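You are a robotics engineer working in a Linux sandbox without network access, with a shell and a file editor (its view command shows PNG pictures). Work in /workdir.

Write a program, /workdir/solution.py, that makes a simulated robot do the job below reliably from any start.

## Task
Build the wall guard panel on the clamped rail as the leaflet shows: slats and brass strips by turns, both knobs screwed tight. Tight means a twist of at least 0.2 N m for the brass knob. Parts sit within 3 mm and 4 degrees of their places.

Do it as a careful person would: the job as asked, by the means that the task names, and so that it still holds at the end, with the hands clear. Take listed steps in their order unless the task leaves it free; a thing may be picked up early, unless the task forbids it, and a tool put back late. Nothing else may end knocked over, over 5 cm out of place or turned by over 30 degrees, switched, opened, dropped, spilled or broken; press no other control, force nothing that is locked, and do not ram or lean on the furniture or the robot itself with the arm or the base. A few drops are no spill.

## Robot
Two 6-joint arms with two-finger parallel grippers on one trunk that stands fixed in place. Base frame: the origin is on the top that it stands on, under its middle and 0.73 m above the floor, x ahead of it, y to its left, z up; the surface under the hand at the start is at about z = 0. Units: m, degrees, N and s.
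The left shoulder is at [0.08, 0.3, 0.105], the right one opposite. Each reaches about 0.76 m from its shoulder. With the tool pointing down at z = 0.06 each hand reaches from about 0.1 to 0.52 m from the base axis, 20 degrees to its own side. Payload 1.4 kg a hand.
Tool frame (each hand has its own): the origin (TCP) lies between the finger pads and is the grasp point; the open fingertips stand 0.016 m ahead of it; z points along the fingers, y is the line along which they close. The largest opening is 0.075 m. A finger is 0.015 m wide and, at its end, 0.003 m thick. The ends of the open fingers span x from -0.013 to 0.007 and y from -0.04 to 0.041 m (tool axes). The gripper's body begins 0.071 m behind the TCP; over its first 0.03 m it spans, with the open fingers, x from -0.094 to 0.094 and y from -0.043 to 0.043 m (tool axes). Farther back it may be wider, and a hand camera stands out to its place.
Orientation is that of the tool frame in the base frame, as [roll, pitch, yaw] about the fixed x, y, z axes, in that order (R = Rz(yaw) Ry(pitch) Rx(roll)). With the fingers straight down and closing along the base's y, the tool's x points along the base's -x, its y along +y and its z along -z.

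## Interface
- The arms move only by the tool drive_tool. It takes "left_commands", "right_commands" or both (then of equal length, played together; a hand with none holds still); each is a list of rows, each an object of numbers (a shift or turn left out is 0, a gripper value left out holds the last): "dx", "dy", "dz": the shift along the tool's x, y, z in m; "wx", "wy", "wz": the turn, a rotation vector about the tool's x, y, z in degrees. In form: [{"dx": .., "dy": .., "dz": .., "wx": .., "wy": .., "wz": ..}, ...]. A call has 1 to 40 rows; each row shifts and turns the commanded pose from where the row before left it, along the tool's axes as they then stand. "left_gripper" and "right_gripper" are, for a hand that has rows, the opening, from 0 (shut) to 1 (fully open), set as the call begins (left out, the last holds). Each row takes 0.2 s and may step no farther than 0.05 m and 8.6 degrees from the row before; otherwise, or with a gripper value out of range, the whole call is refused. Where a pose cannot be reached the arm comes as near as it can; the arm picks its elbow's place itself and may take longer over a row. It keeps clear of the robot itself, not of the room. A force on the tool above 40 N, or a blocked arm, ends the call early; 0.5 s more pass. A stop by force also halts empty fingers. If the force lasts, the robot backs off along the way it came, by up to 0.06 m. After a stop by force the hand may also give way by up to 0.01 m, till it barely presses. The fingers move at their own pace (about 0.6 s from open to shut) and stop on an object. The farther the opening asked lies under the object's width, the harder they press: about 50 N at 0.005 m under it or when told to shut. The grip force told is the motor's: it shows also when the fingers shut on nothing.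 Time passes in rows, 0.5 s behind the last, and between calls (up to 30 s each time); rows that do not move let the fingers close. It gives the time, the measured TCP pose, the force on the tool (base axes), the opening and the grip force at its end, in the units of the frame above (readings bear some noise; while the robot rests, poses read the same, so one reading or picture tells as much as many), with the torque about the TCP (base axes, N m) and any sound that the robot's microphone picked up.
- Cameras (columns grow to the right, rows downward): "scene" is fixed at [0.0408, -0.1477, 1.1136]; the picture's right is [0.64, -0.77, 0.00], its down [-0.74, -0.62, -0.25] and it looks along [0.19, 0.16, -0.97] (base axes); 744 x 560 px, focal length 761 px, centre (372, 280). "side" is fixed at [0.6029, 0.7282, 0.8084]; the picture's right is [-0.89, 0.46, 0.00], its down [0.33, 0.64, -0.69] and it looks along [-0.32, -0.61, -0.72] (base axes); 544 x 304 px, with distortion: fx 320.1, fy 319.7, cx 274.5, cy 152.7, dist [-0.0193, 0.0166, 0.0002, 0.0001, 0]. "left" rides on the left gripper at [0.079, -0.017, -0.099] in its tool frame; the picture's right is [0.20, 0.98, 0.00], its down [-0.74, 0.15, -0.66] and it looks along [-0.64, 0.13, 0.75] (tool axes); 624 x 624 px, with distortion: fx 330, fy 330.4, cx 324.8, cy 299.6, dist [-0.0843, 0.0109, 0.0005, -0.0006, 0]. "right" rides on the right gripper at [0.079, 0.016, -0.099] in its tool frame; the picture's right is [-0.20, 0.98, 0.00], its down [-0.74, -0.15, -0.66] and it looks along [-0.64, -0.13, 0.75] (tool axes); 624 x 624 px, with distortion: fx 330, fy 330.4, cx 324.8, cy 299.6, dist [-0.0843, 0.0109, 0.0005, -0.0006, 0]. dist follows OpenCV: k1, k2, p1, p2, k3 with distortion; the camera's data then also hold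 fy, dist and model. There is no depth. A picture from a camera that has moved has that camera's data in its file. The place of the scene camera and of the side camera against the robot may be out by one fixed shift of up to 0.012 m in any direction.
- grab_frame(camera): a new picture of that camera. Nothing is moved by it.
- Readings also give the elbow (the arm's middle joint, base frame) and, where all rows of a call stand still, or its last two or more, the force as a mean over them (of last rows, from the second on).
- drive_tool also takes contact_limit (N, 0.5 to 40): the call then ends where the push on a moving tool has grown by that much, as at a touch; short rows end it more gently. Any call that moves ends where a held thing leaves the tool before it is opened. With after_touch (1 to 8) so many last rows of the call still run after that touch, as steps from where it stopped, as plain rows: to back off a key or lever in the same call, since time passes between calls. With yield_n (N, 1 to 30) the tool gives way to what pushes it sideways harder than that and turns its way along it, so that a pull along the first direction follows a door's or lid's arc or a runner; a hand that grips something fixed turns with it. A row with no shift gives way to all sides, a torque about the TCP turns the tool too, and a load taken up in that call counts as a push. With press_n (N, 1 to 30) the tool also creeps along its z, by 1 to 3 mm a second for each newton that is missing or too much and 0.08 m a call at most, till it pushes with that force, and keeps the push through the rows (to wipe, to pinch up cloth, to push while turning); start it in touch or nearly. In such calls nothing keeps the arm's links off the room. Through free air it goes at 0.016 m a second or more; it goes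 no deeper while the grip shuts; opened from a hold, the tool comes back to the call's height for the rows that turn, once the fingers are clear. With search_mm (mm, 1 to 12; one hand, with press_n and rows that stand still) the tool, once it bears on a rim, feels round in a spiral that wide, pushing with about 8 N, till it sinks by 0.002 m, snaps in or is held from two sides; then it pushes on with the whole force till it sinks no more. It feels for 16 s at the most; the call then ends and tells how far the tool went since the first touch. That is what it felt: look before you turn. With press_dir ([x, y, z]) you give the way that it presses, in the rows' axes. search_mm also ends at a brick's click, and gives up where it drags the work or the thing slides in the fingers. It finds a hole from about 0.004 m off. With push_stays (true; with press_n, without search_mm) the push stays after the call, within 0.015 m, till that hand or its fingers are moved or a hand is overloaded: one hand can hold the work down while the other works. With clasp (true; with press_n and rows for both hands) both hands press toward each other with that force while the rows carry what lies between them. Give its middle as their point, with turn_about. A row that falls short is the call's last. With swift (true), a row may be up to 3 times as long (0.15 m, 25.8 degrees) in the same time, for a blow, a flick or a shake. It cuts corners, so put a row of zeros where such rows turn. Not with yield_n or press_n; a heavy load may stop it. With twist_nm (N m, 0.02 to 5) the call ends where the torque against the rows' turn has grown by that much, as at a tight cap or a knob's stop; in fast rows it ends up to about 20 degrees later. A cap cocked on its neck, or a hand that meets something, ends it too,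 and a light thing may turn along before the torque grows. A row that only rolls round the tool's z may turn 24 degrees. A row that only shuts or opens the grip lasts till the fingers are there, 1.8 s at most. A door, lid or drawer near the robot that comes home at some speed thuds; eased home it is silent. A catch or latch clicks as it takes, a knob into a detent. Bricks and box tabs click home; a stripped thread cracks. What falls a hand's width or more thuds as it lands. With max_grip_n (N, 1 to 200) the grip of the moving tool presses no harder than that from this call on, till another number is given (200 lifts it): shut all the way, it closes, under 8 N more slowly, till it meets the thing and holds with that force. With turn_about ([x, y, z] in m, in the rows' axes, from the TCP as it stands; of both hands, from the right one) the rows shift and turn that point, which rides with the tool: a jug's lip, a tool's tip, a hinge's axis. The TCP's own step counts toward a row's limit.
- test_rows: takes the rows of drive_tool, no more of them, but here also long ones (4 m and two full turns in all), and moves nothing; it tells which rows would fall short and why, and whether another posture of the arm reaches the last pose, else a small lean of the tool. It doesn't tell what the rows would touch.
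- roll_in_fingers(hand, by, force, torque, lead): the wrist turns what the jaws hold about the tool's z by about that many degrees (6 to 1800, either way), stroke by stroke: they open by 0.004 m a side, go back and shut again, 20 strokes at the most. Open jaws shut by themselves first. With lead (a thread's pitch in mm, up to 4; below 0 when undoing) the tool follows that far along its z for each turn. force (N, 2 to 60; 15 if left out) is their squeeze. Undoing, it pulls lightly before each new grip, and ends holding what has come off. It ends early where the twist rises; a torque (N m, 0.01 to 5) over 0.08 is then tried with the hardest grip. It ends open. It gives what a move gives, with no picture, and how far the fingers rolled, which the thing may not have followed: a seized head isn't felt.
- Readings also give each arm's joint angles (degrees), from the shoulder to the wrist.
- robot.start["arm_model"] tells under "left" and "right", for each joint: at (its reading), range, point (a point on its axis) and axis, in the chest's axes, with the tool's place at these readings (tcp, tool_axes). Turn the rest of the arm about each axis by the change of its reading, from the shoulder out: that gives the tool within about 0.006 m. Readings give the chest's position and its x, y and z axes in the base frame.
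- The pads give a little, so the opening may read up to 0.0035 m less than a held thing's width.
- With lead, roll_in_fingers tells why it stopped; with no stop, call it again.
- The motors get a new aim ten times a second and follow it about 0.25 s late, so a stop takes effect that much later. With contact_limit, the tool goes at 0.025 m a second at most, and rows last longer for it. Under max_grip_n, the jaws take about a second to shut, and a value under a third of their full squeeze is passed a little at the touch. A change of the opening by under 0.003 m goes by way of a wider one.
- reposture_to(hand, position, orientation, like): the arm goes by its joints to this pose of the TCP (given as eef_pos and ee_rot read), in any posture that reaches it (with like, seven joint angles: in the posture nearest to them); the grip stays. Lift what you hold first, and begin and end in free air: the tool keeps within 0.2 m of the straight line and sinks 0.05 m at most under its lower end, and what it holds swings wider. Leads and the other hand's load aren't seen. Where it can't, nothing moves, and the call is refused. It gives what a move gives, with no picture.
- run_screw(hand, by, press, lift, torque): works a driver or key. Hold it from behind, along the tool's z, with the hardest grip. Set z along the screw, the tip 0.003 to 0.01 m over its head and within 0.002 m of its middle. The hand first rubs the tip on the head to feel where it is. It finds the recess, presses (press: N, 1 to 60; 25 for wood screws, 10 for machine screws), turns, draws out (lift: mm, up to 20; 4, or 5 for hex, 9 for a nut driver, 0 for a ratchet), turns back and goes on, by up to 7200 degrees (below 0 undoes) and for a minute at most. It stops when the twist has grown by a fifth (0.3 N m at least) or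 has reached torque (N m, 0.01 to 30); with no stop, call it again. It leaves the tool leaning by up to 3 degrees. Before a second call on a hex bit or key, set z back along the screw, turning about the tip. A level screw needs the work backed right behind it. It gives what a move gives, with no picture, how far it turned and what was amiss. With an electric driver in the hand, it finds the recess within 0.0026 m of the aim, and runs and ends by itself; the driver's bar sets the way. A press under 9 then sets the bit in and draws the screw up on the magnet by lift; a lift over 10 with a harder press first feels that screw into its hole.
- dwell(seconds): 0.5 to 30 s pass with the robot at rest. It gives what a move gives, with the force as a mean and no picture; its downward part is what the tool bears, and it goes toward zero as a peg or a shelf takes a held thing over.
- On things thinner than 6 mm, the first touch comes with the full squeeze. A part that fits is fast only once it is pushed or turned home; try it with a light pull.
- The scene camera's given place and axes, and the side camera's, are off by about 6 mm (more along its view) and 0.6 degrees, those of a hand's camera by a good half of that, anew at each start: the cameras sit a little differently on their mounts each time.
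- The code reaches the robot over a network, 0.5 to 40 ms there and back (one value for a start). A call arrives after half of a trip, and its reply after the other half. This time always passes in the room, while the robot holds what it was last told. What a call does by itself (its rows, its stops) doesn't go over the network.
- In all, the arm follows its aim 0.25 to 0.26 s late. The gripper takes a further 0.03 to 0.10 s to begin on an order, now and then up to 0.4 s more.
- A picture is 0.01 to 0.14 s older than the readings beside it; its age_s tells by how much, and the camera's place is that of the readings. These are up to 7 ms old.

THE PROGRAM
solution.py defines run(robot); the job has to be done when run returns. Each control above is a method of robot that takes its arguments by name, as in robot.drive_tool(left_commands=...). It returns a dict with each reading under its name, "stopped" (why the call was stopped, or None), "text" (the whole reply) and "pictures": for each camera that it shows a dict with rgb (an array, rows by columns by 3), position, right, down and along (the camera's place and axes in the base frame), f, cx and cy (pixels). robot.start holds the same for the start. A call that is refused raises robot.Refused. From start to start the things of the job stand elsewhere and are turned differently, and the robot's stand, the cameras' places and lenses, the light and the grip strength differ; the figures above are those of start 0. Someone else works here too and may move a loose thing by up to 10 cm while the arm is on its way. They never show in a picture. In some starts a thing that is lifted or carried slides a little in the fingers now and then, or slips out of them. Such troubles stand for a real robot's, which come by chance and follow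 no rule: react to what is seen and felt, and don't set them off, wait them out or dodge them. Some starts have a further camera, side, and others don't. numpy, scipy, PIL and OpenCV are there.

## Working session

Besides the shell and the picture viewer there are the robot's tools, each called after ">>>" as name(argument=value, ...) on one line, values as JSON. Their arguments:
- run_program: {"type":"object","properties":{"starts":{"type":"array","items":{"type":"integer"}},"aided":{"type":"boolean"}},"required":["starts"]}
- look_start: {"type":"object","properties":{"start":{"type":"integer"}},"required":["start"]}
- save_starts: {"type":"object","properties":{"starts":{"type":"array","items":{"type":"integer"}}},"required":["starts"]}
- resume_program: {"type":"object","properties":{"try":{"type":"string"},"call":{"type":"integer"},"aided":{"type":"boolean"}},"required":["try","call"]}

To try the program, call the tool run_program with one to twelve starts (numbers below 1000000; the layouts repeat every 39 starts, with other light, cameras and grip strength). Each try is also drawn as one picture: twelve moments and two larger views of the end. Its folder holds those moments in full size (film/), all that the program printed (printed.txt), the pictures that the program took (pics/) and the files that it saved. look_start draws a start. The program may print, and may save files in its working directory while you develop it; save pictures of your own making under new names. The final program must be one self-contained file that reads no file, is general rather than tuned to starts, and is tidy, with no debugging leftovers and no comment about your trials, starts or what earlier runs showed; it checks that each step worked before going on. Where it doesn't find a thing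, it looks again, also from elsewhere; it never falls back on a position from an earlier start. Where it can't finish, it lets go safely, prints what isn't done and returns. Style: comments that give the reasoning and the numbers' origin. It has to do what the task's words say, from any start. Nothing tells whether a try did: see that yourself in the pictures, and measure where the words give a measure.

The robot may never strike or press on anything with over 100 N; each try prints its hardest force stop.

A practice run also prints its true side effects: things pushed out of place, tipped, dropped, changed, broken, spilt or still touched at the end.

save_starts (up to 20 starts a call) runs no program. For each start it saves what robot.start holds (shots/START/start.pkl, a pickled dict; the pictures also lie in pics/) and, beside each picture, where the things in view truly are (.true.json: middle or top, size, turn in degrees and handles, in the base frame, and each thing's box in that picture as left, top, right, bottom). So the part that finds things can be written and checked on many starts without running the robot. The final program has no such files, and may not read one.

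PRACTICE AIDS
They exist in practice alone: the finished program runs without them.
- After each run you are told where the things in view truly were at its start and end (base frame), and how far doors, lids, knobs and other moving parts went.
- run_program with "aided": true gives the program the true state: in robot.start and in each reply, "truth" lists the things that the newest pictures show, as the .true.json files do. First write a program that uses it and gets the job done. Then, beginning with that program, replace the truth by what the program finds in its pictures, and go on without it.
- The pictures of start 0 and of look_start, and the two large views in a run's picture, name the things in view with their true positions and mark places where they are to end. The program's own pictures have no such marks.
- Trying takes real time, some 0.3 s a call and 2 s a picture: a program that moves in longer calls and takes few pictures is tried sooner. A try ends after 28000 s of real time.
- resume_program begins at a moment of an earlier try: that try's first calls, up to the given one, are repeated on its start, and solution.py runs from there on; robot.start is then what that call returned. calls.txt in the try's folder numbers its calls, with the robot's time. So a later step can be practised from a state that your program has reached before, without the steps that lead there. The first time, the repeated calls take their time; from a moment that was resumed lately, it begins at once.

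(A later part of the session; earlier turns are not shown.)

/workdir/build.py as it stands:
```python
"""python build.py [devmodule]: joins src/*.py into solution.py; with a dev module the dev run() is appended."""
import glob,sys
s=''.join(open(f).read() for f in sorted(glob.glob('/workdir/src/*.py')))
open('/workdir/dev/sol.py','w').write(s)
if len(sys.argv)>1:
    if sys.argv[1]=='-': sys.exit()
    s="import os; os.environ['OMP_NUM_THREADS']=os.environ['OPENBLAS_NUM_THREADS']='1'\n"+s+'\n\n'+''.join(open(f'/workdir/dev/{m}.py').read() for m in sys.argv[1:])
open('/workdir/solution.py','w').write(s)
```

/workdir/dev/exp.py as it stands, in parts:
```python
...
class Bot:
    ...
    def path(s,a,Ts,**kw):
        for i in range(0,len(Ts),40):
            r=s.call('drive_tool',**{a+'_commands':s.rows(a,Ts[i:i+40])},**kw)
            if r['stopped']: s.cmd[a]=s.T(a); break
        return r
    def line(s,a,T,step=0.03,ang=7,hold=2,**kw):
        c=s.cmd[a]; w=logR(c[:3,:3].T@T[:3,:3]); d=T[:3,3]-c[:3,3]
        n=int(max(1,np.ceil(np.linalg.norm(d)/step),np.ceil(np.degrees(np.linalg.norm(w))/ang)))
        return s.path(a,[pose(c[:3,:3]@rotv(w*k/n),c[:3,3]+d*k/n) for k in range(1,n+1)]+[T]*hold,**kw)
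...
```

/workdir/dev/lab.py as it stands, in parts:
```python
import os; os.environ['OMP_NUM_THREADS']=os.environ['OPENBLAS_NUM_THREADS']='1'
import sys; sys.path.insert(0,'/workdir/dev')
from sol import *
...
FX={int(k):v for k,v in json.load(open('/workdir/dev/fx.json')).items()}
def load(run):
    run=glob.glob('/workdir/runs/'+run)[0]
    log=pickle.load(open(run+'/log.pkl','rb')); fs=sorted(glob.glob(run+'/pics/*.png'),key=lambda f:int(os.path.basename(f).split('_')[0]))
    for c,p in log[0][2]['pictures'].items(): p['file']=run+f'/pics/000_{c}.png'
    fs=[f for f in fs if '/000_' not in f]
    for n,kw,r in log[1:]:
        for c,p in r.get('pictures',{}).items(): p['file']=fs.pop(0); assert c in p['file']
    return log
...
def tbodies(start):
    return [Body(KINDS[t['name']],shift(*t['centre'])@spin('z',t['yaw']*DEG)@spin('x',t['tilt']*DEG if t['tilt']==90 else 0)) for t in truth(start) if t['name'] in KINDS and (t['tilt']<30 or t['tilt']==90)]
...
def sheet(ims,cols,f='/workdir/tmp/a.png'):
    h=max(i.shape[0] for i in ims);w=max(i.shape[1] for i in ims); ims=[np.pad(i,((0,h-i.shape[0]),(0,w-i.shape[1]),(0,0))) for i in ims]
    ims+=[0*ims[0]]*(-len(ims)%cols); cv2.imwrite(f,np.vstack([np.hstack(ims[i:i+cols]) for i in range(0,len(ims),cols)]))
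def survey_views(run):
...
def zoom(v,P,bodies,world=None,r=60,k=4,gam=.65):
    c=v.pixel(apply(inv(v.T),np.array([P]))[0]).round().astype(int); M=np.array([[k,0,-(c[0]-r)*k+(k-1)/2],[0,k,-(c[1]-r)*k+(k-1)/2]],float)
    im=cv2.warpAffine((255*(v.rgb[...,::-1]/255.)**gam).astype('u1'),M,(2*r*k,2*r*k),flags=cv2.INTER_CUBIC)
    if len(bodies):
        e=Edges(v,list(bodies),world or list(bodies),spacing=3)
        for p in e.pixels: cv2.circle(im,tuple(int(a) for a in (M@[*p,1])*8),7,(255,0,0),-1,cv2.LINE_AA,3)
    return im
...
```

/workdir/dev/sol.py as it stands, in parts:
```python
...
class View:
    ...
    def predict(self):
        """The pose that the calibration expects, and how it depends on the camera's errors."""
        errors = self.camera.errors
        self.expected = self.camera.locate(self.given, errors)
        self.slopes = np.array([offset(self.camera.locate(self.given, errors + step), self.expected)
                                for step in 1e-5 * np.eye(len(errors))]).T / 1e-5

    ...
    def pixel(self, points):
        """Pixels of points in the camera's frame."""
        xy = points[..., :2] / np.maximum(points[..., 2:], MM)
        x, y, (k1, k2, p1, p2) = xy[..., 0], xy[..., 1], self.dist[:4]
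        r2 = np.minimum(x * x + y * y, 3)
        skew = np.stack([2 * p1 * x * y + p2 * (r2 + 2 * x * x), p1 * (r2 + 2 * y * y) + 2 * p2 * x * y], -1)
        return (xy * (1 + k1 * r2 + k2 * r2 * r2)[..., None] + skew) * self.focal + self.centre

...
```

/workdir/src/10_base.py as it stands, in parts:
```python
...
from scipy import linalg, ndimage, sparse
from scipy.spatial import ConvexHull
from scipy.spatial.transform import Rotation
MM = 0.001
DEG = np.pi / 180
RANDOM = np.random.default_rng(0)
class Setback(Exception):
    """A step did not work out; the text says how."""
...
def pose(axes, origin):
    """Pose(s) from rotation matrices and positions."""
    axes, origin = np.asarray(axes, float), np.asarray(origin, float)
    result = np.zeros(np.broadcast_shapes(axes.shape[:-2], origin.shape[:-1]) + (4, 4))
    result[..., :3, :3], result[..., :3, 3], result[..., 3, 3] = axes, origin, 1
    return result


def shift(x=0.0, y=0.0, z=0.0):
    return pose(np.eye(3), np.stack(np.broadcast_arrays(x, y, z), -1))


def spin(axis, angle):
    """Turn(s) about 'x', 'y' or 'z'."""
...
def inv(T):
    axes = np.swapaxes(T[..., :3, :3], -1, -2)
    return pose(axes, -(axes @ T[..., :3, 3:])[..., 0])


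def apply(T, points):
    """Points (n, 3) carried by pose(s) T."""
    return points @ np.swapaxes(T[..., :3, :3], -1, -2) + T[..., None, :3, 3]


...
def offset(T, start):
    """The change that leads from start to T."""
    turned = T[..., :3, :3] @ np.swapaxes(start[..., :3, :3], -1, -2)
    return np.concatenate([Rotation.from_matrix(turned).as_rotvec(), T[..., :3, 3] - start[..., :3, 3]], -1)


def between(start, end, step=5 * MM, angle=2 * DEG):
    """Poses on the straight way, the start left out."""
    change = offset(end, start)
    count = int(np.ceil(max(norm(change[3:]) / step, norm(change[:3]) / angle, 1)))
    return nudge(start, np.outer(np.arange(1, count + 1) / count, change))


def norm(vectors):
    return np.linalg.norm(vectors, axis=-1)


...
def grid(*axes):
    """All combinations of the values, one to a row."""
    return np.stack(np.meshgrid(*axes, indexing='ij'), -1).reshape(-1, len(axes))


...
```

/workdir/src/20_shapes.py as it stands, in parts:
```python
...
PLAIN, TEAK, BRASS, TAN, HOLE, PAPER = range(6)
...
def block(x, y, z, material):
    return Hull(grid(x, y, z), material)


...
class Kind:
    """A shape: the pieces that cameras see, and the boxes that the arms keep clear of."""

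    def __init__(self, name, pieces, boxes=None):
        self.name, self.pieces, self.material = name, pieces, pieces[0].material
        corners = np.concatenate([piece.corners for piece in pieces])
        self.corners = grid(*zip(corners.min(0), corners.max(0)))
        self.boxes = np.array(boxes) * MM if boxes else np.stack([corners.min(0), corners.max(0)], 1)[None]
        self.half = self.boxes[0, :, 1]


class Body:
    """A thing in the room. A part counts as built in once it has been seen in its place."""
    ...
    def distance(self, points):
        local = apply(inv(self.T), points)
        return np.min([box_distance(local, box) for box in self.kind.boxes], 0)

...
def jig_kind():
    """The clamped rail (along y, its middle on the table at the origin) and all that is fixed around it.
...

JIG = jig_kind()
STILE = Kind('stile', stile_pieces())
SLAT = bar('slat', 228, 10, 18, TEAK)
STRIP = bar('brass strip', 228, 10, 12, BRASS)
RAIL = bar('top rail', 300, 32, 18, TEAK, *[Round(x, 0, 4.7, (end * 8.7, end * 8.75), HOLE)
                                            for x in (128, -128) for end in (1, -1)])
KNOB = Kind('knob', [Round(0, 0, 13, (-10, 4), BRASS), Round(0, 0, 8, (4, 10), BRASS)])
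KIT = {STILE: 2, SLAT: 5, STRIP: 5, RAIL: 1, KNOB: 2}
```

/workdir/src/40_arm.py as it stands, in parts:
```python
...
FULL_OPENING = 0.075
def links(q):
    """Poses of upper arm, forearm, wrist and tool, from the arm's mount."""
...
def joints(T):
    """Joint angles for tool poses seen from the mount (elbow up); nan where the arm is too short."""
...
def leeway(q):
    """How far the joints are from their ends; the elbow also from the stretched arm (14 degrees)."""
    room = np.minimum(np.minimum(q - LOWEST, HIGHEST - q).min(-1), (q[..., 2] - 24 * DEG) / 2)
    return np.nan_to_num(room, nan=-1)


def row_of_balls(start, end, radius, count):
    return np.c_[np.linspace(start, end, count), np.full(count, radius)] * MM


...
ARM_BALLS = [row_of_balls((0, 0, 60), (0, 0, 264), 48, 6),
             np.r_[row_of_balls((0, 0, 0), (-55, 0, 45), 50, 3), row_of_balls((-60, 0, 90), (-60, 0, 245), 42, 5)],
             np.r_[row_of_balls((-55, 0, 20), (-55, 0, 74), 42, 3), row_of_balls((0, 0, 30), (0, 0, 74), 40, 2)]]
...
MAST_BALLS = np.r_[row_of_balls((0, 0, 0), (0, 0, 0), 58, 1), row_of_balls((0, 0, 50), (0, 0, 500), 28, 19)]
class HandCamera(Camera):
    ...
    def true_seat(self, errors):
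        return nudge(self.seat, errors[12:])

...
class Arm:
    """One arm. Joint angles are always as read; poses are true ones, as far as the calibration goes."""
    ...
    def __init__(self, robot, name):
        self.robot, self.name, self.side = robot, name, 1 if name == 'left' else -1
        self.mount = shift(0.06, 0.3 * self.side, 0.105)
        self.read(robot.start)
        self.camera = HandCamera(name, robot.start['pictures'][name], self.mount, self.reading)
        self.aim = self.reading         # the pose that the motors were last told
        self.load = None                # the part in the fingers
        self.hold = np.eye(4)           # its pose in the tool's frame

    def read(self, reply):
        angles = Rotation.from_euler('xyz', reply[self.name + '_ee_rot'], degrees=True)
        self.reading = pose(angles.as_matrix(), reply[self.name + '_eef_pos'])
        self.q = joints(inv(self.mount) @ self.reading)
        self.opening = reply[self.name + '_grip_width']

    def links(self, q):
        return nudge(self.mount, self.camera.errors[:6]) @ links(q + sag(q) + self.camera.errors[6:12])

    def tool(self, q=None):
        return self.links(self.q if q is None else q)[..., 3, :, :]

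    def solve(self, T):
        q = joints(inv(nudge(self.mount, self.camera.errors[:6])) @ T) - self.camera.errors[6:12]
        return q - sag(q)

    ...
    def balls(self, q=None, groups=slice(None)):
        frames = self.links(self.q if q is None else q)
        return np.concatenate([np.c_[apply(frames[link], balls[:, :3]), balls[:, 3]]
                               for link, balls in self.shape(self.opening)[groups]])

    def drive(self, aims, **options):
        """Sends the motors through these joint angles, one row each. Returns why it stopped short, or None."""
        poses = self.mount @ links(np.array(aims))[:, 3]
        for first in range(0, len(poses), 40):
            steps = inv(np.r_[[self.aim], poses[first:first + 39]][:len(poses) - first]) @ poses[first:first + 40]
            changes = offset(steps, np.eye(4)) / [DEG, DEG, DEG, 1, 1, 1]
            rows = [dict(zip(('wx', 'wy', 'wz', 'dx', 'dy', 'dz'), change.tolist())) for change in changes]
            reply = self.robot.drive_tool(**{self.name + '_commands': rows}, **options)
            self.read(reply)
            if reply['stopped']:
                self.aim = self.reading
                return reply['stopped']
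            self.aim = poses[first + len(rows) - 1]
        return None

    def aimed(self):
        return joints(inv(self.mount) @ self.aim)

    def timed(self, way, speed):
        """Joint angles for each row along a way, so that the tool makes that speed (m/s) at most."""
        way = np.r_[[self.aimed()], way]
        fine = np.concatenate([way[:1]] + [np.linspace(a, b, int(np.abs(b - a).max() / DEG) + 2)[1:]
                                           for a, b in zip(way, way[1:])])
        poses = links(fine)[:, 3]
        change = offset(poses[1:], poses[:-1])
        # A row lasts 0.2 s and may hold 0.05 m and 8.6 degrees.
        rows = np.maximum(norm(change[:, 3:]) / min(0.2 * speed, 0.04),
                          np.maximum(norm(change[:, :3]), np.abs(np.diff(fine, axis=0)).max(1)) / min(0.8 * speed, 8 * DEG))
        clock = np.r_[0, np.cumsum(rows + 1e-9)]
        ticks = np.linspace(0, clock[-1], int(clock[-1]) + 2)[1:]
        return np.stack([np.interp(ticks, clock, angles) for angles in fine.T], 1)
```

View /workdir/tmp/a.png

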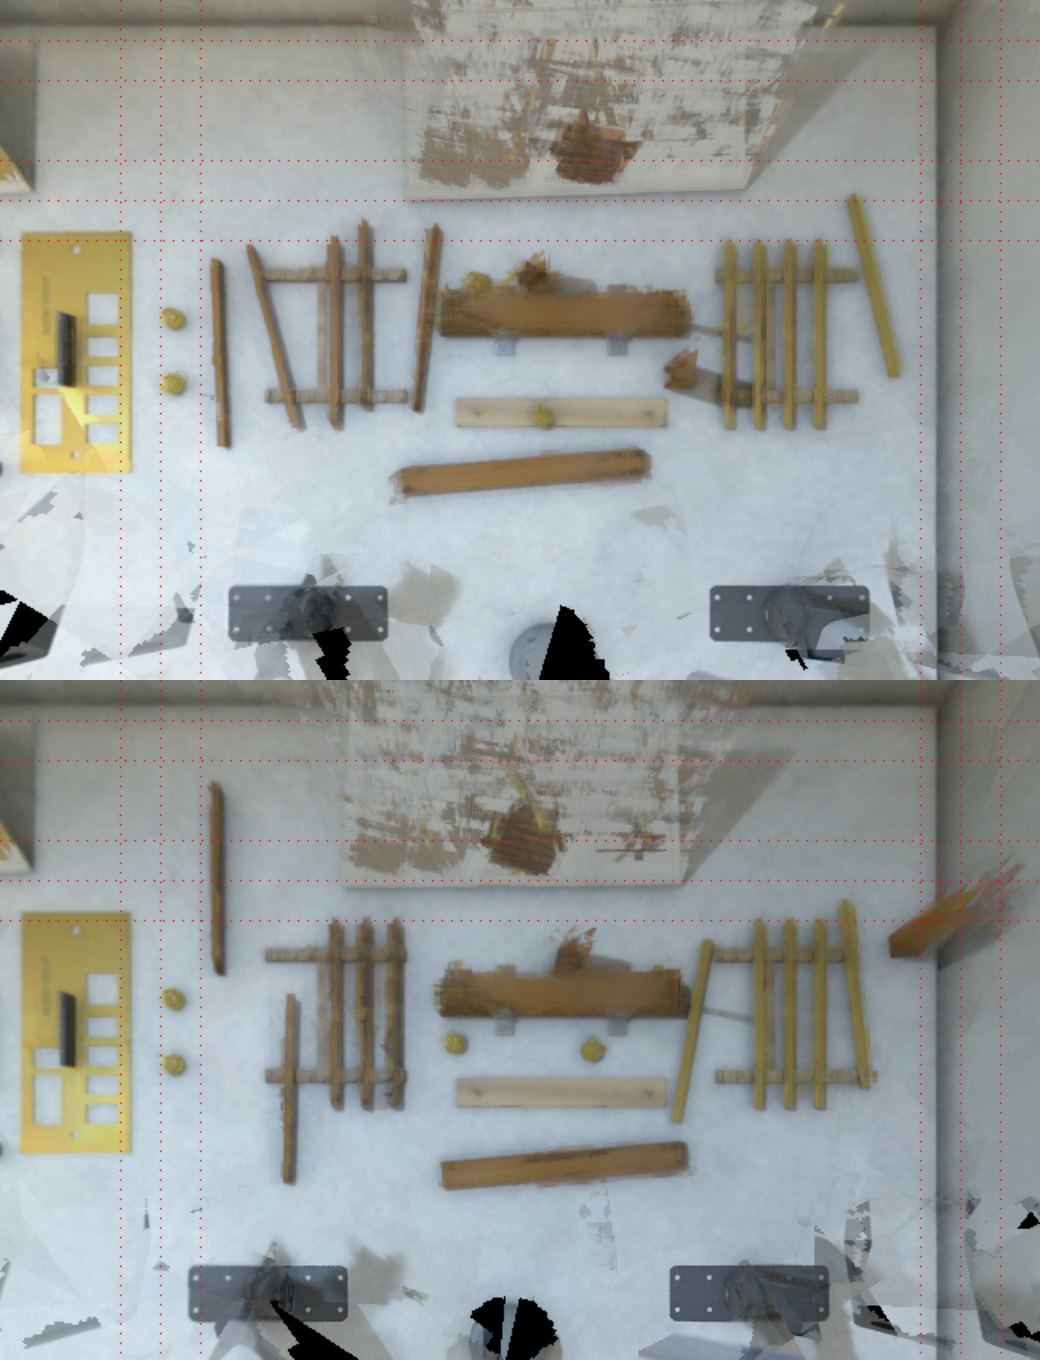

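```bash
cd /workdir
python - <<'E'
s=open('src/20_shapes.py').read()
s=s.replace('''    def __init__(self, name, pieces, boxes=None):
        self.name, self.pieces, self.material = name, pieces, pieces[0].material
''','''    def __init__(self, name, pieces, boxes=None):
        self.name, self.pieces, self.material = name, pieces, pieces[0].material
''')
s=s.replace('''JIG = jig_kind()
''','''def furniture(name, *boxes):
    return Kind(name, [block(*box, PLAIN) for box in boxes], boxes)


JIG = jig_kind()
# From the rail's middle: the top, the walls to the right and behind, and the things of the job to the left.
ROOM = furniture('bench', ((-900, 900), (-900, 1500), (-99, 0)), ((-900, 900), (-900, -474), (0, 1500)),
                 ((340, 900), (-900, 1500), (0, 1500)), ((-110, 30), (468, 540), (0, 24)),
                 ((-250, 340), (535, 1500), (0, 60)), ((140, 340), (640, 1500), (0, 300)))
LEAFLET = furniture('leaflet', ((0, 60), (-330, 330), (0, 360)))
''')
s+='''

def ball_chain(kind):
    """Balls (x, y, z, radius) that cover a part."""
    half = np.sort(kind.half)
    end = np.where(kind.half == half[2], half[2] - half[0] / 2, 0) * (half[2] > 0.05)
    count = int(2 * norm(end) / half[1]) + 1
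    return np.c_[np.linspace(-end, end, count), np.full(count, 1.05 * norm(half[:2]))]
'''
open('src/20_shapes.py','w').write(s)

s=open('src/40_arm.py').read()
s=s.replace('''        self.hold = np.eye(4)           # its pose in the tool's frame
''','''        self.hold = np.eye(4)           # its pose in the tool's frame
        self.droop = np.zeros(6)        # what the aim must lead the joints by against the weight
        self.drag = np.zeros(6)         # which way each joint last moved, from -1 to 1
''')
a=s.index("    def drive(self, aims")
s=s[:a]+'''    def drive(self, aims, **options):
        """Sends the motors through these joint angles, one row each. Returns why it stopped short, or None."""
        poses = self.mount @ links(np.array(aims))[:, 3]
        for first in range(0, len(poses), 40):
            batch = poses[first:first + 40]
            changes = offset(inv(np.r_[[self.aim], batch[:-1]]) @ batch, np.eye(4)) / [DEG, DEG, DEG, 1, 1, 1]
            rows = [dict(zip(('wx', 'wy', 'wz', 'dx', 'dy', 'dz'), change.tolist())) for change in changes]
            reply = self.robot.drive_tool(**{self.name + '_commands': rows}, **options)
            self.read(reply)
            self.aim = self.reading if reply['stopped'] else batch[-1]
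            if reply['stopped']:
                return reply['stopped']
        return None

    def aimed(self):
        return joints(inv(self.mount) @ self.aim)

    def follow(self, way, speed, free=True):
        """Goes through these joint angles with the tool at that speed (m/s) at most. The aim leads each joint by
        its friction and its droop. After a free move, what is still amiss is put down to the droop."""
        start = self.q
        way = np.r_[[start], way]
        fine = np.concatenate([way[:1]] + [np.linspace(a, b, int(np.abs(b - a).max() / (0.5 * DEG)) + 2)[1:]
                                           for a, b in zip(way, way[1:])])
        aims = [self.aimed()]
        for before, q in zip(fine, fine[1:]):
            self.drag = np.clip(self.drag + (q - before) / (0.06 * DEG), -1, 1)
            aims.append(q + self.droop + self.FRICTION * self.drag)
        aims = np.array(aims)
        poses = links(aims)[:, 3]
        change = offset(poses[1:], poses[:-1])
        # A row lasts 0.2 s and may hold 0.05 m and 8.6 degrees.
        turn = np.maximum(norm(change[:, :3]), np.abs(np.diff(aims, axis=0)).max(1))
        clock = np.r_[0, np.cumsum(np.maximum(norm(change[:, 3:]) / (0.2 * speed), turn / min(speed, 8 * DEG)) + 1e-9)]
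        ticks = np.r_[np.linspace(0, clock[-1], int(clock[-1]) + 2)[1:], clock[-1]]
        stopped = self.drive(np.stack([np.interp(ticks, clock, angles) for angles in aims.T], 1))
        if stopped:
            raise Setback(f'the {self.name} arm was stopped: {stopped}')
        if free:
            self.droop = np.clip(self.droop + way[-1] - self.q, -2.5 * DEG, 2.5 * DEG)

    def glide(self, poses, speed=0.06, free=True):
        """Takes the tool through these poses on straight lines. Returns how far it ends from the last."""
        poses = [self.tool()] + list(poses)
        way = self.solve(np.concatenate([between(a, b) for a, b in zip(poses, poses[1:])]))
        if leeway(way).min() < -2 * DEG:
            raise Setback(f'the {self.name} arm cannot reach that far')
        self.follow(way, speed, free)
        return offset(self.tool(), poses[-1])

    def home_in(self, T, point=np.zeros(3), within=0.5 * MM):
        """Repeats a free move until this point of the tool's frame is where the pose T puts it."""
        for _ in range(5):
            self.glide([T])
            if norm(apply(self.tool(), point[None]) - apply(T, point[None])) < within:
                return

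    def grip(self, opening, force=200):
        """Sets the fingers; the arm's aim stays."""
        reply = self.robot.drive_tool(**{self.name + '_commands': [{}] * 3, self.name + '_gripper': opening / FULL_OPENING},
                                      max_grip_n=force)
        self.read(reply)
        if reply['stopped']:
            self.aim = self.reading
'''
open('src/40_arm.py','w').write(s)
E
cat > src/50_space.py <<'E'


# ----------------------------------------------------------------------------------- free space

class Space:
    """What one arm has to keep clear of: bodies, and balls for the mast and the other arm."""

    FAR = 0.04      # distances beyond this are all the same

    def __init__(self, arm, bodies, balls):
        self.arm, self.bodies = arm, bodies
        foot = arm.mount[:3, 3] / MM
        plate = Body(furniture('foot', ((-38, 38), (-102, 102), (0, 12))), shift(*arm.mount[:2, 3]))
        self.plates = [plate, Body(plate.kind, shift(y=-2 * arm.mount[1, 3]) @ plate.T)]
        self.columns = np.concatenate([row_of_balls(foot * [1, side, 0.3], foot * [1, side, 1], 55, 3) for side in (1, -1)])
        self.balls = np.r_[balls, MAST_BALLS]

    def room(self, points, radii, bodies, balls):
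        """How far each ball is from the nearest of these bodies and balls."""
        shape = points.shape[:-1]
        points, radii = points.reshape(-1, 3), np.broadcast_to(radii, shape).ravel()
        room = np.full(len(points), self.FAR)
        low, high = points - (radii + self.FAR)[:, None], points + (radii + self.FAR)[:, None]

        def near(corners):
            first = np.nonzero(low[:, 2] < corners[:, 2].max())[0]
            return first[((low[first] < corners.max(0)) & (high[first] > corners.min(0))).all(1)]

        for body in bodies:
            i = near(apply(body.T, body.kind.corners))
            if len(i):
                room[i] = np.minimum(room[i], body.distance(points[i]) - radii[i])
        for some in np.array_split(balls, len(balls) // 24 + 1) if len(balls) else ():
            i = near(np.r_[some[:, :3] - some[:, 3:], some[:, :3] + some[:, 3:]])
            if len(i):
                room[i] = np.minimum(room[i], (cdist(points[i], some[:, :3]) - some[:, 3]).min(1) - radii[i])
        return room.reshape(shape)

    def clearance(self, q, opening, carried=None):
        """The least gap around the arm, and the balls that it carries (in the tool's frame), in each posture.
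        The fingers may come closer to things than the rest, whose shape is known less well."""
        frames = self.arm.links(q)
        groups = self.arm.shape(opening) + ([] if carried is None else [(3, carried)])
        points = np.concatenate([apply(frames[:, link], balls[:, :3]) for link, balls in groups], 1)
        radii = np.concatenate([balls[:, 3] + (k not in (4, 5, 7)) * 3 * MM for k, (_, balls) in enumerate(groups)])
        gaps = self.room(points, radii, self.bodies + self.plates, self.balls).min(1)
        upper, hand = len(ARM_BALLS[0]), sum(map(len, ARM_BALLS))
        gaps = np.minimum(gaps, self.room(points[:, hand:], radii[hand:], [], self.columns).min(1))
        own = norm(points[:, hand:, None] - points[:, None, :upper:2]) - radii[hand:, None] - radii[:upper:2]
        return np.minimum(gaps, own.min((1, 2)))

    def way(self, goal, opening, carried=None):
        """Postures to pass on the way to the goal, with as wide a berth as can be had; None if there is no way."""
        ends = np.array([self.arm.q, goal])
        tips, gaps = self.arm.tool(ends)[:, :3, 3], self.clearance(ends, opening, carried)
        for berth, tries in ((25 * MM, 60), (14 * MM, 150), (7 * MM, 400)):
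            def free(a, b):
                # No point of the arm moves more than about 10 mm from one check to the next.
                q = np.linspace(a, b, int(np.abs(b - a) @ [0.5, 0.45, 0.4, 0.25, 0.2, 0.15] / 0.012) + 2)
                # Near the two ends, the berth need be no wider than it is there.
                away = norm(self.arm.tool(q)[:, None, :3, 3] - tips)
                needed = np.minimum(berth, (gaps - 1.5 * MM + 6 * berth * away).min(1))
                return all((self.clearance(q[k::4], opening, carried) > needed[k::4]).all() for k in range(min(4, len(q))))

            way = connect(*ends, free, tries)
            if way is not None:
                return way[1:]
        return None


def random_postures(count):
    """Postures with the hand somewhere over the bench."""
    return RANDOM.uniform(np.array([-110, -65, 32, -70, -80, -112]) * DEG, np.array([110, 70, 150, 84, 80, 112]) * DEG,
                          (count, 6))


def connect(start, goal, free, tries):
    """Grows trees of free straight moves from both ends until they meet (RRT-Connect), then cuts corners."""
    if free(start, goal):
        return [start, goal]
    trees = [[start]], [[goal]]         # each branch is the whole way from its root
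    for k in range(tries):
        near, far = trees[k % 2], trees[1 - k % 2]
        toward = random_postures(1)[0]
        if k % 4 < 2:                   # most ways lead up and over
            toward = 0.25 * toward + 0.75 * np.r_[near[0][0][0], np.array([-30, 85, 60]) * DEG, near[0][0][4:]]
        branch = min(near, key=lambda way: norm(way[-1] - toward))
        step = branch[-1] + (toward - branch[-1]) * min(1, RANDOM.uniform(10, 50) * DEG / norm(toward - branch[-1]))
        if not free(branch[-1], step):
            continue
        near.append(branch + [step])
        other = min(far, key=lambda way: norm(way[-1] - step))
        if free(step, other[-1]):
            way = near[-1] + other[::-1] if k % 2 == 0 else other + near[-1][::-1]
            short = [0]
            while short[-1] < len(way) - 1:
                short.append(next(j for j in range(len(way) - 1, short[-1], -1)
                                  if j == short[-1] + 1 or free(way[short[-1]], way[j])))
            return [way[j] for j in short]
    return None
E
cat > src/55_plan.py <<'E'


# ------------------------------------------------------------------------------ grasps and routes

ROD, ROD_TOP, FOOT, STILE_TOP, RAIL_TOP = 0.128, 0.2035, 0.022, 0.174, 0.192
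GROOVE = 0.115                          # from the rail's middle to the bottom of a groove
PAD = grid(np.linspace(-9, 7, 5), [0], np.linspace(-9, 15, 9)) * MM      # points on a pad, in the tool's frame
HALF_TURNS = [np.eye(4)] + [spin(axis, np.pi) for axis in 'xyz']


class Grasps:
    """All ways to take a kind of part across two of its faces: the tool's poses in the part's frame, the
    width between the pads, and a cost that grows as the hold gets weaker."""

    def __init__(self, kind, along, depths, weight):
        long = 2 if kind is KNOB else kind.half.argmax()
        axis, sides = np.eye(3)[long], np.delete(np.eye(3), long, 0)
        angle, lean, place, depth = grid(np.arange(0, 360, 15 if kind is KNOB else 90) * DEG,
                                         np.arange(0, 360, 6) * DEG, np.array(along) * MM, np.array(depths) * MM).T
        y = np.c_[np.cos(angle), np.sin(angle)] @ sides
        z = np.cos(lean)[:, None] * np.cross(axis, y) + np.sin(lean)[:, None] * axis
        # Depth is how far the fingertips, 16 mm ahead of the grasp point, pass the part's axis.
        self.poses = pose(np.stack([np.cross(y, z), y, z], -1), np.outer(place, axis)) @ shift(MM, 0, depth - 0.016)
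        self.widths = np.full(len(y), 2 * kind.half[0]) if kind is KNOB else 2 * np.abs(y) @ kind.half
        pads = apply(self.poses, PAD)
        if kind is KNOB:                # the pads touch it along a line, below its dome
            touching = 3 * ((norm(pads[..., :2]) < 3 * MM) & (np.abs(pads[..., 2] + 3 * MM) < 7 * MM)).mean(1)
        else:
            touching = (np.abs(pads) < kind.half).all(-1).mean(1)
        self.costs = 3 * (1 - np.minimum(touching, 0.7)) + weight * np.abs(place) + np.where(touching < 0.18, np.inf, 0)


# The farther from its middle a part is held, the more its weight twists it in the fingers; brass is heavy.
GRASPS = {STILE: Grasps(STILE, range(-60, 61, 15), (8, 12, 16), 12),
          SLAT: Grasps(SLAT, range(-64, 65, 8), (1, 3, 5, 7), 12),
          STRIP: Grasps(STRIP, range(-48, 49, 6), (0, 1.5, 3, 4.5, 6), 40),
          RAIL: Grasps(RAIL, range(-70, 71, 10), (3, 5, 7), 20),
          KNOB: Grasps(KNOB, (-6, -4, -2, 0), (3, 6), 0)}


class Route:
    """How a part is put down: its poses from the first, in free air, to the last, where it rests. It may be
    let go at any of the last few (slack) of them. Marks are the points of it that have to hit a hole."""

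    def __init__(self, poses, marks=((0, 0, 0),), slack=1, builds=True):
        self.poses, self.marks, self.slack, self.builds = np.array(poses), np.array(marks, float), slack, builds


def stile_routes(jig, side):
    """Straight down the rod, the groove facing inward; a stile is the same either way up."""
    over_rod = jig.T @ shift(0, side * ROD) @ spin('z', -side * np.pi / 2) @ shift(3 * MM, 0, STILE.half[2])
    heights = np.r_[ROD_TOP + 8 * MM, np.linspace(ROD_TOP - 12 * MM, FOOT, 5)]
    return [Route(over_rod @ shift(z=heights) @ flip, apply(flip, np.array([[-3 * MM, 0, -STILE.half[2]]])))
            for flip in HALF_TURNS[:2]]


def bar_routes(jig, kind, height, side):
    """A bar is only 2 mm shorter than the grooves are apart. So one end goes in first, with the bar 3.5 mm short
    of that groove's bottom; it is then pushed up to the bottom, which gives the other end all of the play."""
    def end_at(short, z, slope):
        return (jig.T @ shift(0, side * (GROOVE - short), z) @ spin('z', side * np.pi / 2) @ spin('y', slope)
                @ shift(-kind.half[0], 0, kind.half[2]))

    inside = max(STILE_TOP - 12 * MM, height)
    entry = [end_at(4.5 * MM, STILE_TOP + 7 * MM, 4 * DEG), end_at(4.5 * MM, inside + 2 * MM, 4 * DEG),
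             end_at(-1.5 * MM, inside + 2 * MM, 4 * DEG), end_at(-1.5 * MM, inside + 2 * MM, 0)]
    lifts = np.r_[np.linspace(inside - height, 0.016, 4), 0.013, 0.01, 0.007, 0.004, 0].clip(0, inside - height)
    poses = np.array(entry + [end_at(MM, height + lift, 0) for lift in lifts])
    ends = np.array([[1, 0, -1], [-1, 0, -1]]) * kind.half
    return [Route(poses @ flip, apply(flip, ends), slack=6 if inside - height > 0.016 else 1) for flip in HALF_TURNS]


def rail_routes(jig, side):
    """One hole after the other: the first rod then holds its end while the second hole is lined up."""
    def hole_at(z, slope):
        return (jig.T @ shift(0, side * ROD, z) @ spin('z', side * np.pi / 2) @ spin('y', slope)
                @ shift(-ROD, 0, RAIL.half[2]))

    poses = np.array([hole_at(ROD_TOP + 6 * MM, 3 * DEG), hole_at(ROD_TOP - 8 * MM, 3 * DEG),
                      hole_at(ROD_TOP - 9 * MM, 0), hole_at(STILE_TOP, 0)])
    holes = np.array([[ROD, 0, -RAIL.half[2]], [-ROD, 0, -RAIL.half[2]]])
    return [Route(poses @ flip, apply(flip, holes)) for flip in HALF_TURNS]


STROKE = 80 * DEG


def knob_routes(jig, side):
    """Onto the rod's tip, then down it while it is turned clockwise by one stroke."""
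    on_rod = jig.T @ shift(0, side * ROD, KNOB.half[2])
    poses = shift(z=[ROD_TOP + 6 * MM, ROD_TOP, ROD_TOP, RAIL_TOP, RAIL_TOP]) @ spin('z', np.array([0, 0, -1, -0.5, 0]) * STROKE)
    return [Route(on_rod @ spin('z', turn) @ poses, [[0, 0, -KNOB.half[2]]]) for turn in np.arange(0, 360, 15) * DEG]


class Plan:
    """One arm takes one part with one grasp along one route, and lets go at the route's pose number last."""

    def __init__(self, cost, arm, part, index, opening, route, last):
        self.cost, self.arm, self.part, self.opening, self.route, self.last = cost, arm, part, opening, route, last
        self.grasp, self.width = GRASPS[part.kind].poses[index], GRASPS[part.kind].widths[index]

    def postures(self):
        return self.arm.solve(np.r_[pick_poses(self.part.T @ self.grasp), self.route.poses[:self.last + 1] @ self.grasp])


def pick_poses(T):
    """The tool on its way in, at the part, and lifted."""
    return np.stack([T @ shift(z=-0.045), T @ shift(z=-0.02), T, shift(z=0.02) @ T, shift(z=0.045) @ T], -3)


def strain(room):
    """Cost of a posture near a joint's end, where there is little left for corrections."""
    return np.where(room > 2.5 * DEG, 2 * np.maximum(1 - room / (12 * DEG), 0) ** 2, np.inf)


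def squeeze(gap):
    """Cost of a narrow gap."""
    return np.where(gap > 1.2 * MM, 2 * np.maximum(1 - gap / (5 * MM), 0) ** 2 + 0.5 * np.maximum(1 - gap / 0.015, 0), np.inf)


def best_plan(space, part, routes, bound=np.inf):
    """The cheapest plan for this arm to bring the part along one of the routes, if one is below the bound."""
    arm, grasps, best = space.arm, GRASPS[part.kind], None
    usable = np.nonzero((grasps.costs < bound) & ((part.T @ grasps.poses)[:, 2, 2] < 0.1))[0]
    usable = usable[leeway(arm.solve(part.T @ grasps.poses[usable])) > 0]
    picks = arm.solve(pick_poses(part.T @ grasps.poses[usable]))
    taking = grasps.costs[usable] + strain(leeway(picks).min(1))
    loose = [body for body in space.bodies if body.kind in KIT and not body.built]
    chain, options = ball_chain(part.kind), []
    for route in routes:
        if space.room(apply(route.poses, chain[:, :3]), chain[:, 3], loose, ()).min() < 0:
            continue
        some = np.nonzero(taking < bound)[0]
        some = some[leeway(arm.solve(route.poses[0] @ grasps.poses[usable[some]])) > 0]
        postures = arm.solve(route.poses @ grasps.poses[usable[some], None])
        costs = taking[some] + strain(leeway(postures).min(1, initial=9))
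        options += [(cost, k, route, q) for cost, k, q in zip(costs, some, postures) if cost < bound]

    # Gaps take long to work out, so this goes from the cheapest on until the rest cannot win.
    picking = {}
    for cost, k, route, postures in sorted(options, key=lambda option: option[0])[:1500]:
        if cost >= bound:
            break
        width = grasps.widths[usable[k]]
        if k not in picking:
            picking[k] = min((squeeze(space.clearance(picks[k], width + 2 * spare).min()) + extra, width + 2 * spare)
                             for spare, extra in ((8 * MM, 0), (4 * MM, 0.7)))
        if cost + picking[k][0] >= bound:
            continue
        gaps = np.minimum.accumulate(space.clearance(postures, width + 8 * MM))
        falls = route.poses[:, 2, 3] - route.poses[-1, 2, 3]
        totals = (cost + picking[k][0] + squeeze(gaps) + 100 * falls)[-route.slack:]
        if totals.min() < bound:
            bound = totals.min()
            best = Plan(bound, arm, part, usable[k], picking[k][1], route, len(gaps) - route.slack + totals.argmin())
    return best
E
sed -i 's/^from scipy.spatial import ConvexHull/from scipy.spatial import ConvexHull\nfrom scipy.spatial.distance import cdist/' src/10_base.py
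cat >> dev/lab.py <<'E'
def world(s):
    """arms (uncalibrated), jig, room, parts of layout s from the truth"""
    st=pickle.load(open(f'/workdir/shots/{s}/start.pkl','rb'))
    class R: start=st
    arms=[Arm(R,n) for n in('left','right')]; jig=Body(JIG,shift(*FX[s]))
    room=[Body(ROOM,jig.T),Body(LEAFLET,jig.T@shift(.115)@spin('y',35*DEG))]
    f=f'/workdir/tmp/parts{s}.pkl'
    if os.path.exists(f):
        G=shift(*FX[s])@inv(pickle.load(open(f'/workdir/tmp/cal{s}.pkl','rb'))[1]); K={k.name:k for k in KIT}
        P=[Body(K[n],G@T) for n,T in pickle.load(open(f,'rb'))]; B=tbodies(s)
        P=[next((b for b in B if b.kind is p.kind and norm(b.T[:3,3]-p.T[:3,3])<.01),p) if p.kind is not STILE else p for p in P]
    else: P=tbodies(s)
    return arms,jig,room,P
def describe(p):
    if p is None: return '--'
    T=p.part.T@p.grasp; U=p.route.poses[p.last]@p.grasp; L=2 if p.part.kind is KNOB else p.part.kind.half.argmax(); c=apply(p.grasp,np.array([[-MM,0,.012]]))[0]
    return f"{p.arm.name[0]}{p.cost:.1f}(t{np.arccos(-T[2,2])/DEG:.0f}/{np.arccos(-U[2,2])/DEG:.0f} u{abs(c[L])/MM:.0f} w{p.width/MM:.0f}"+(f" fall{(p.route.poses[p.last]-p.route.poses[-1])[2,3]/MM:.0f}" if p.last<len(p.route.poses)-1 else '')+')'
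E
cat > tmp/p1.py <<'E'
import sys; sys.path.insert(0,'/workdir/dev')
from lab import *
for s in map(int,sys.argv[1:]):
    arms,jig,room,P=world(s); t0=time.process_time(); o=[]
    def plan(parts,routes):
        best=None
        for p in parts:
            for a in arms:
                sp=Space(a,[jig]+room+[b for b in P if b is not p],np.zeros((0,4)))
                best=best_plan(sp,p,routes(a),best.cost if best else 9) or best
        return best
    def loose(k): return [b for b in P if b.kind is k and not b.built]
    def put(p,T): p.T=T; p.built=True
    st=loose(STILE)
    for b in st: o.append('ST '+' '.join(describe(plan([b],lambda a:stile_routes(jig,sd))) for sd in(1,-1)))
    for b,sd in zip(st,(1,-1)): put(b,stile_routes(jig,sd)[0].poses[-1])
    z=FOOT; o.append('\n   ')
    for k in [SLAT,STRIP]*5:
        L=loose(k); flat=[b for b in L if abs(b.T[2,2])<.5]; R=lambda a:bar_routes(jig,k,z,a.side)
        p=plan(flat,R) or plan([b for b in L if b not in flat][:1],R)
        if L: o.append(describe(p))
        if p: put(p.part,p.route.poses[-1])
        else: P.append(Body(k,bar_routes(jig,k,z,1)[0].poses[-1])); P[-1].built=True
        z+=2*k.half[2]
    P[:]=[b for b in P if b.built or b.kind in(RAIL,KNOB)]
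    b=loose(RAIL)[0]; o.append('\n    RAIL '+describe(plan([b],lambda a:rail_routes(jig,a.side)))); put(b,rail_routes(jig,1)[0].poses[-1])
    for b in loose(KNOB): o.append('KN '+' '.join(describe(plan([b],lambda a:knob_routes(jig,sd))) for sd in(1,-1)))
    print(s,FX[s],' '.join(o),f't{time.process_time()-t0:.0f}',flush=True)
E
python build.py - && (timeout 550 python tmp/p1.py 25 3 4 > tmp/o1.txt 2>&1 & timeout 550 python tmp/p1.py 38 36 19 > tmp/o2.txt 2>&1; wait); cat tmp/o1.txt tmp/o2.txt
```

```text
25 [0.425, 0.035] ST -- -- ST -- -- 
    -- -- -- -- -- -- l4.1(t36/36 u58 w10 fall4) -- l2.2(t36/36 u31 w10) -- 
    RAIL l3.1(t30/30 u1 w32) KN -- -- KN l3.5(t36/36 u1 w26) -- t136
3 [0.425, -0.015] ST -- l1.2(t24/78 u2 w36) ST l1.3(t78/78 u28 w28) -- 
    -- -- -- r6.9(t24/90 u14 w12 fall13) -- -- l4.2(t36/36 u50 w10 fall10) -- l2.9(t36/36 u34 w10) -- 
    RAIL l3.6(t42/42 u31 w32) KN -- r3.2(t36/36 u1 w26) KN -- -- t136
4 [0.425, -0.015] ST -- r1.9(t78/78 u44 w36) ST -- l1.5(t10/78 u29 w28) 
    r4.0(t42/42 u62 w10) -- -- -- -- -- l3.8(t36/36 u58 w10 fall4) r5.6(t36/36 u44 w10) l2.1(t36/36 u31 w10) r3.4(t42/42 u20 w10) 
    RAIL l3.6(t42/42 u31 w32) KN l3.5(t36/36 u1 w26) -- KN -- -- t148
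38 [0.425, -0.015] ST -- r0.9(t60/60 u2 w36) ST -- r1.4(t48/48 u27 w36) 
    l5.0(t42/42 u62 w10) -- -- -- -- -- l3.8(t36/36 u58 w10 fall4) r8.3(t36/36 u46 w10 fall13) l2.1(t36/36 u31 w10) r3.5(t36/36 u25 w10) 
    RAIL l3.6(t42/42 u31 w32) KN l3.5(t36/36 u1 w26) -- KN -- -- t150
36 [0.375, 0.035] ST l0.9(t60/60 u2 w36) -- ST -- l1.0(t60/60 u4 w28) 
    l3.1(t30/30 u55 w10) -- -- -- -- -- l3.6(t36/36 u47 w10 fall13) -- l2.8(t30/30 u34 w10) -- 
    RAIL r3.1(t36/36 u21 w32) KN l4.6(t30/30 u1 w26) -- KN -- -- t151
19 [0.325, -0.065] ST -- r2.0(t48/48 u52 w36) ST r0.9(t60/60 u4 w36) -- 
    -- r5.5(t24/24 u46 w10) -- r5.5(t24/24 u46 w10) -- r4.5(t24/24 u48 w10) l3.2(t24/24 u57 w10) r3.7(t24/24 u30 w10) l3.2(t36/36 u54 w10) r2.6(t24/24 u0 w10) 
    RAIL r2.7(t30/30 u1 w32) KN r3.1(t36/36 u1 w26) r3.6(t30/30 u1 w26) KN r3.2(t36/36 u1 w26) r2.9(t30/30 u1 w26) t209
```

```bash
cd /workdir && cat > tmp/d6.py <<'E'
import sys; sys.path.insert(0,'/workdir/dev')
from lab import *
arms,V,rehide=survey_views('007_start25'); Ts,J,err=pickle.load(open('tmp/cal25.pkl','rb')); ims=[]
for v in V[24:]:
    v.camera.errors=err[v.camera.name]; v.predict(); v.T=v.expected
    if v.camera.name!='right': continue
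    a=arms['left']; a.camera.errors=err['left']; a.q=v.state['left'][0]; C=a.tool()@a.camera.true_seat(a.camera.errors)
    r,k=60,4; im=zoom(v,C[:3,3],[],r=r,k=k,gam=.5); c=v.pixel(apply(inv(v.T),C[None,:3,3])[0]).round()
    P=grid([-15,15],[-15,15],[-22,0])*MM; px=(v.pixel(apply(inv(v.T)@C,P))-c+r+.5)*k
    for i in range(8):
        for j in range(i):
            if (P[i]!=P[j]).sum()==1: cv2.line(im,tuple(px[i].astype(int)),tuple(px[j].astype(int)),(0,255,255),1)
    print(norm(C[:3,3]-v.T[:3,3])); ims.append(im)
sheet(ims,3)
E
python tmp/d6.py
```

```text
0.39932368950149977
0.4429749031693072
0.2798515090347632
0.48271497528536755
0.5492477574315955
```

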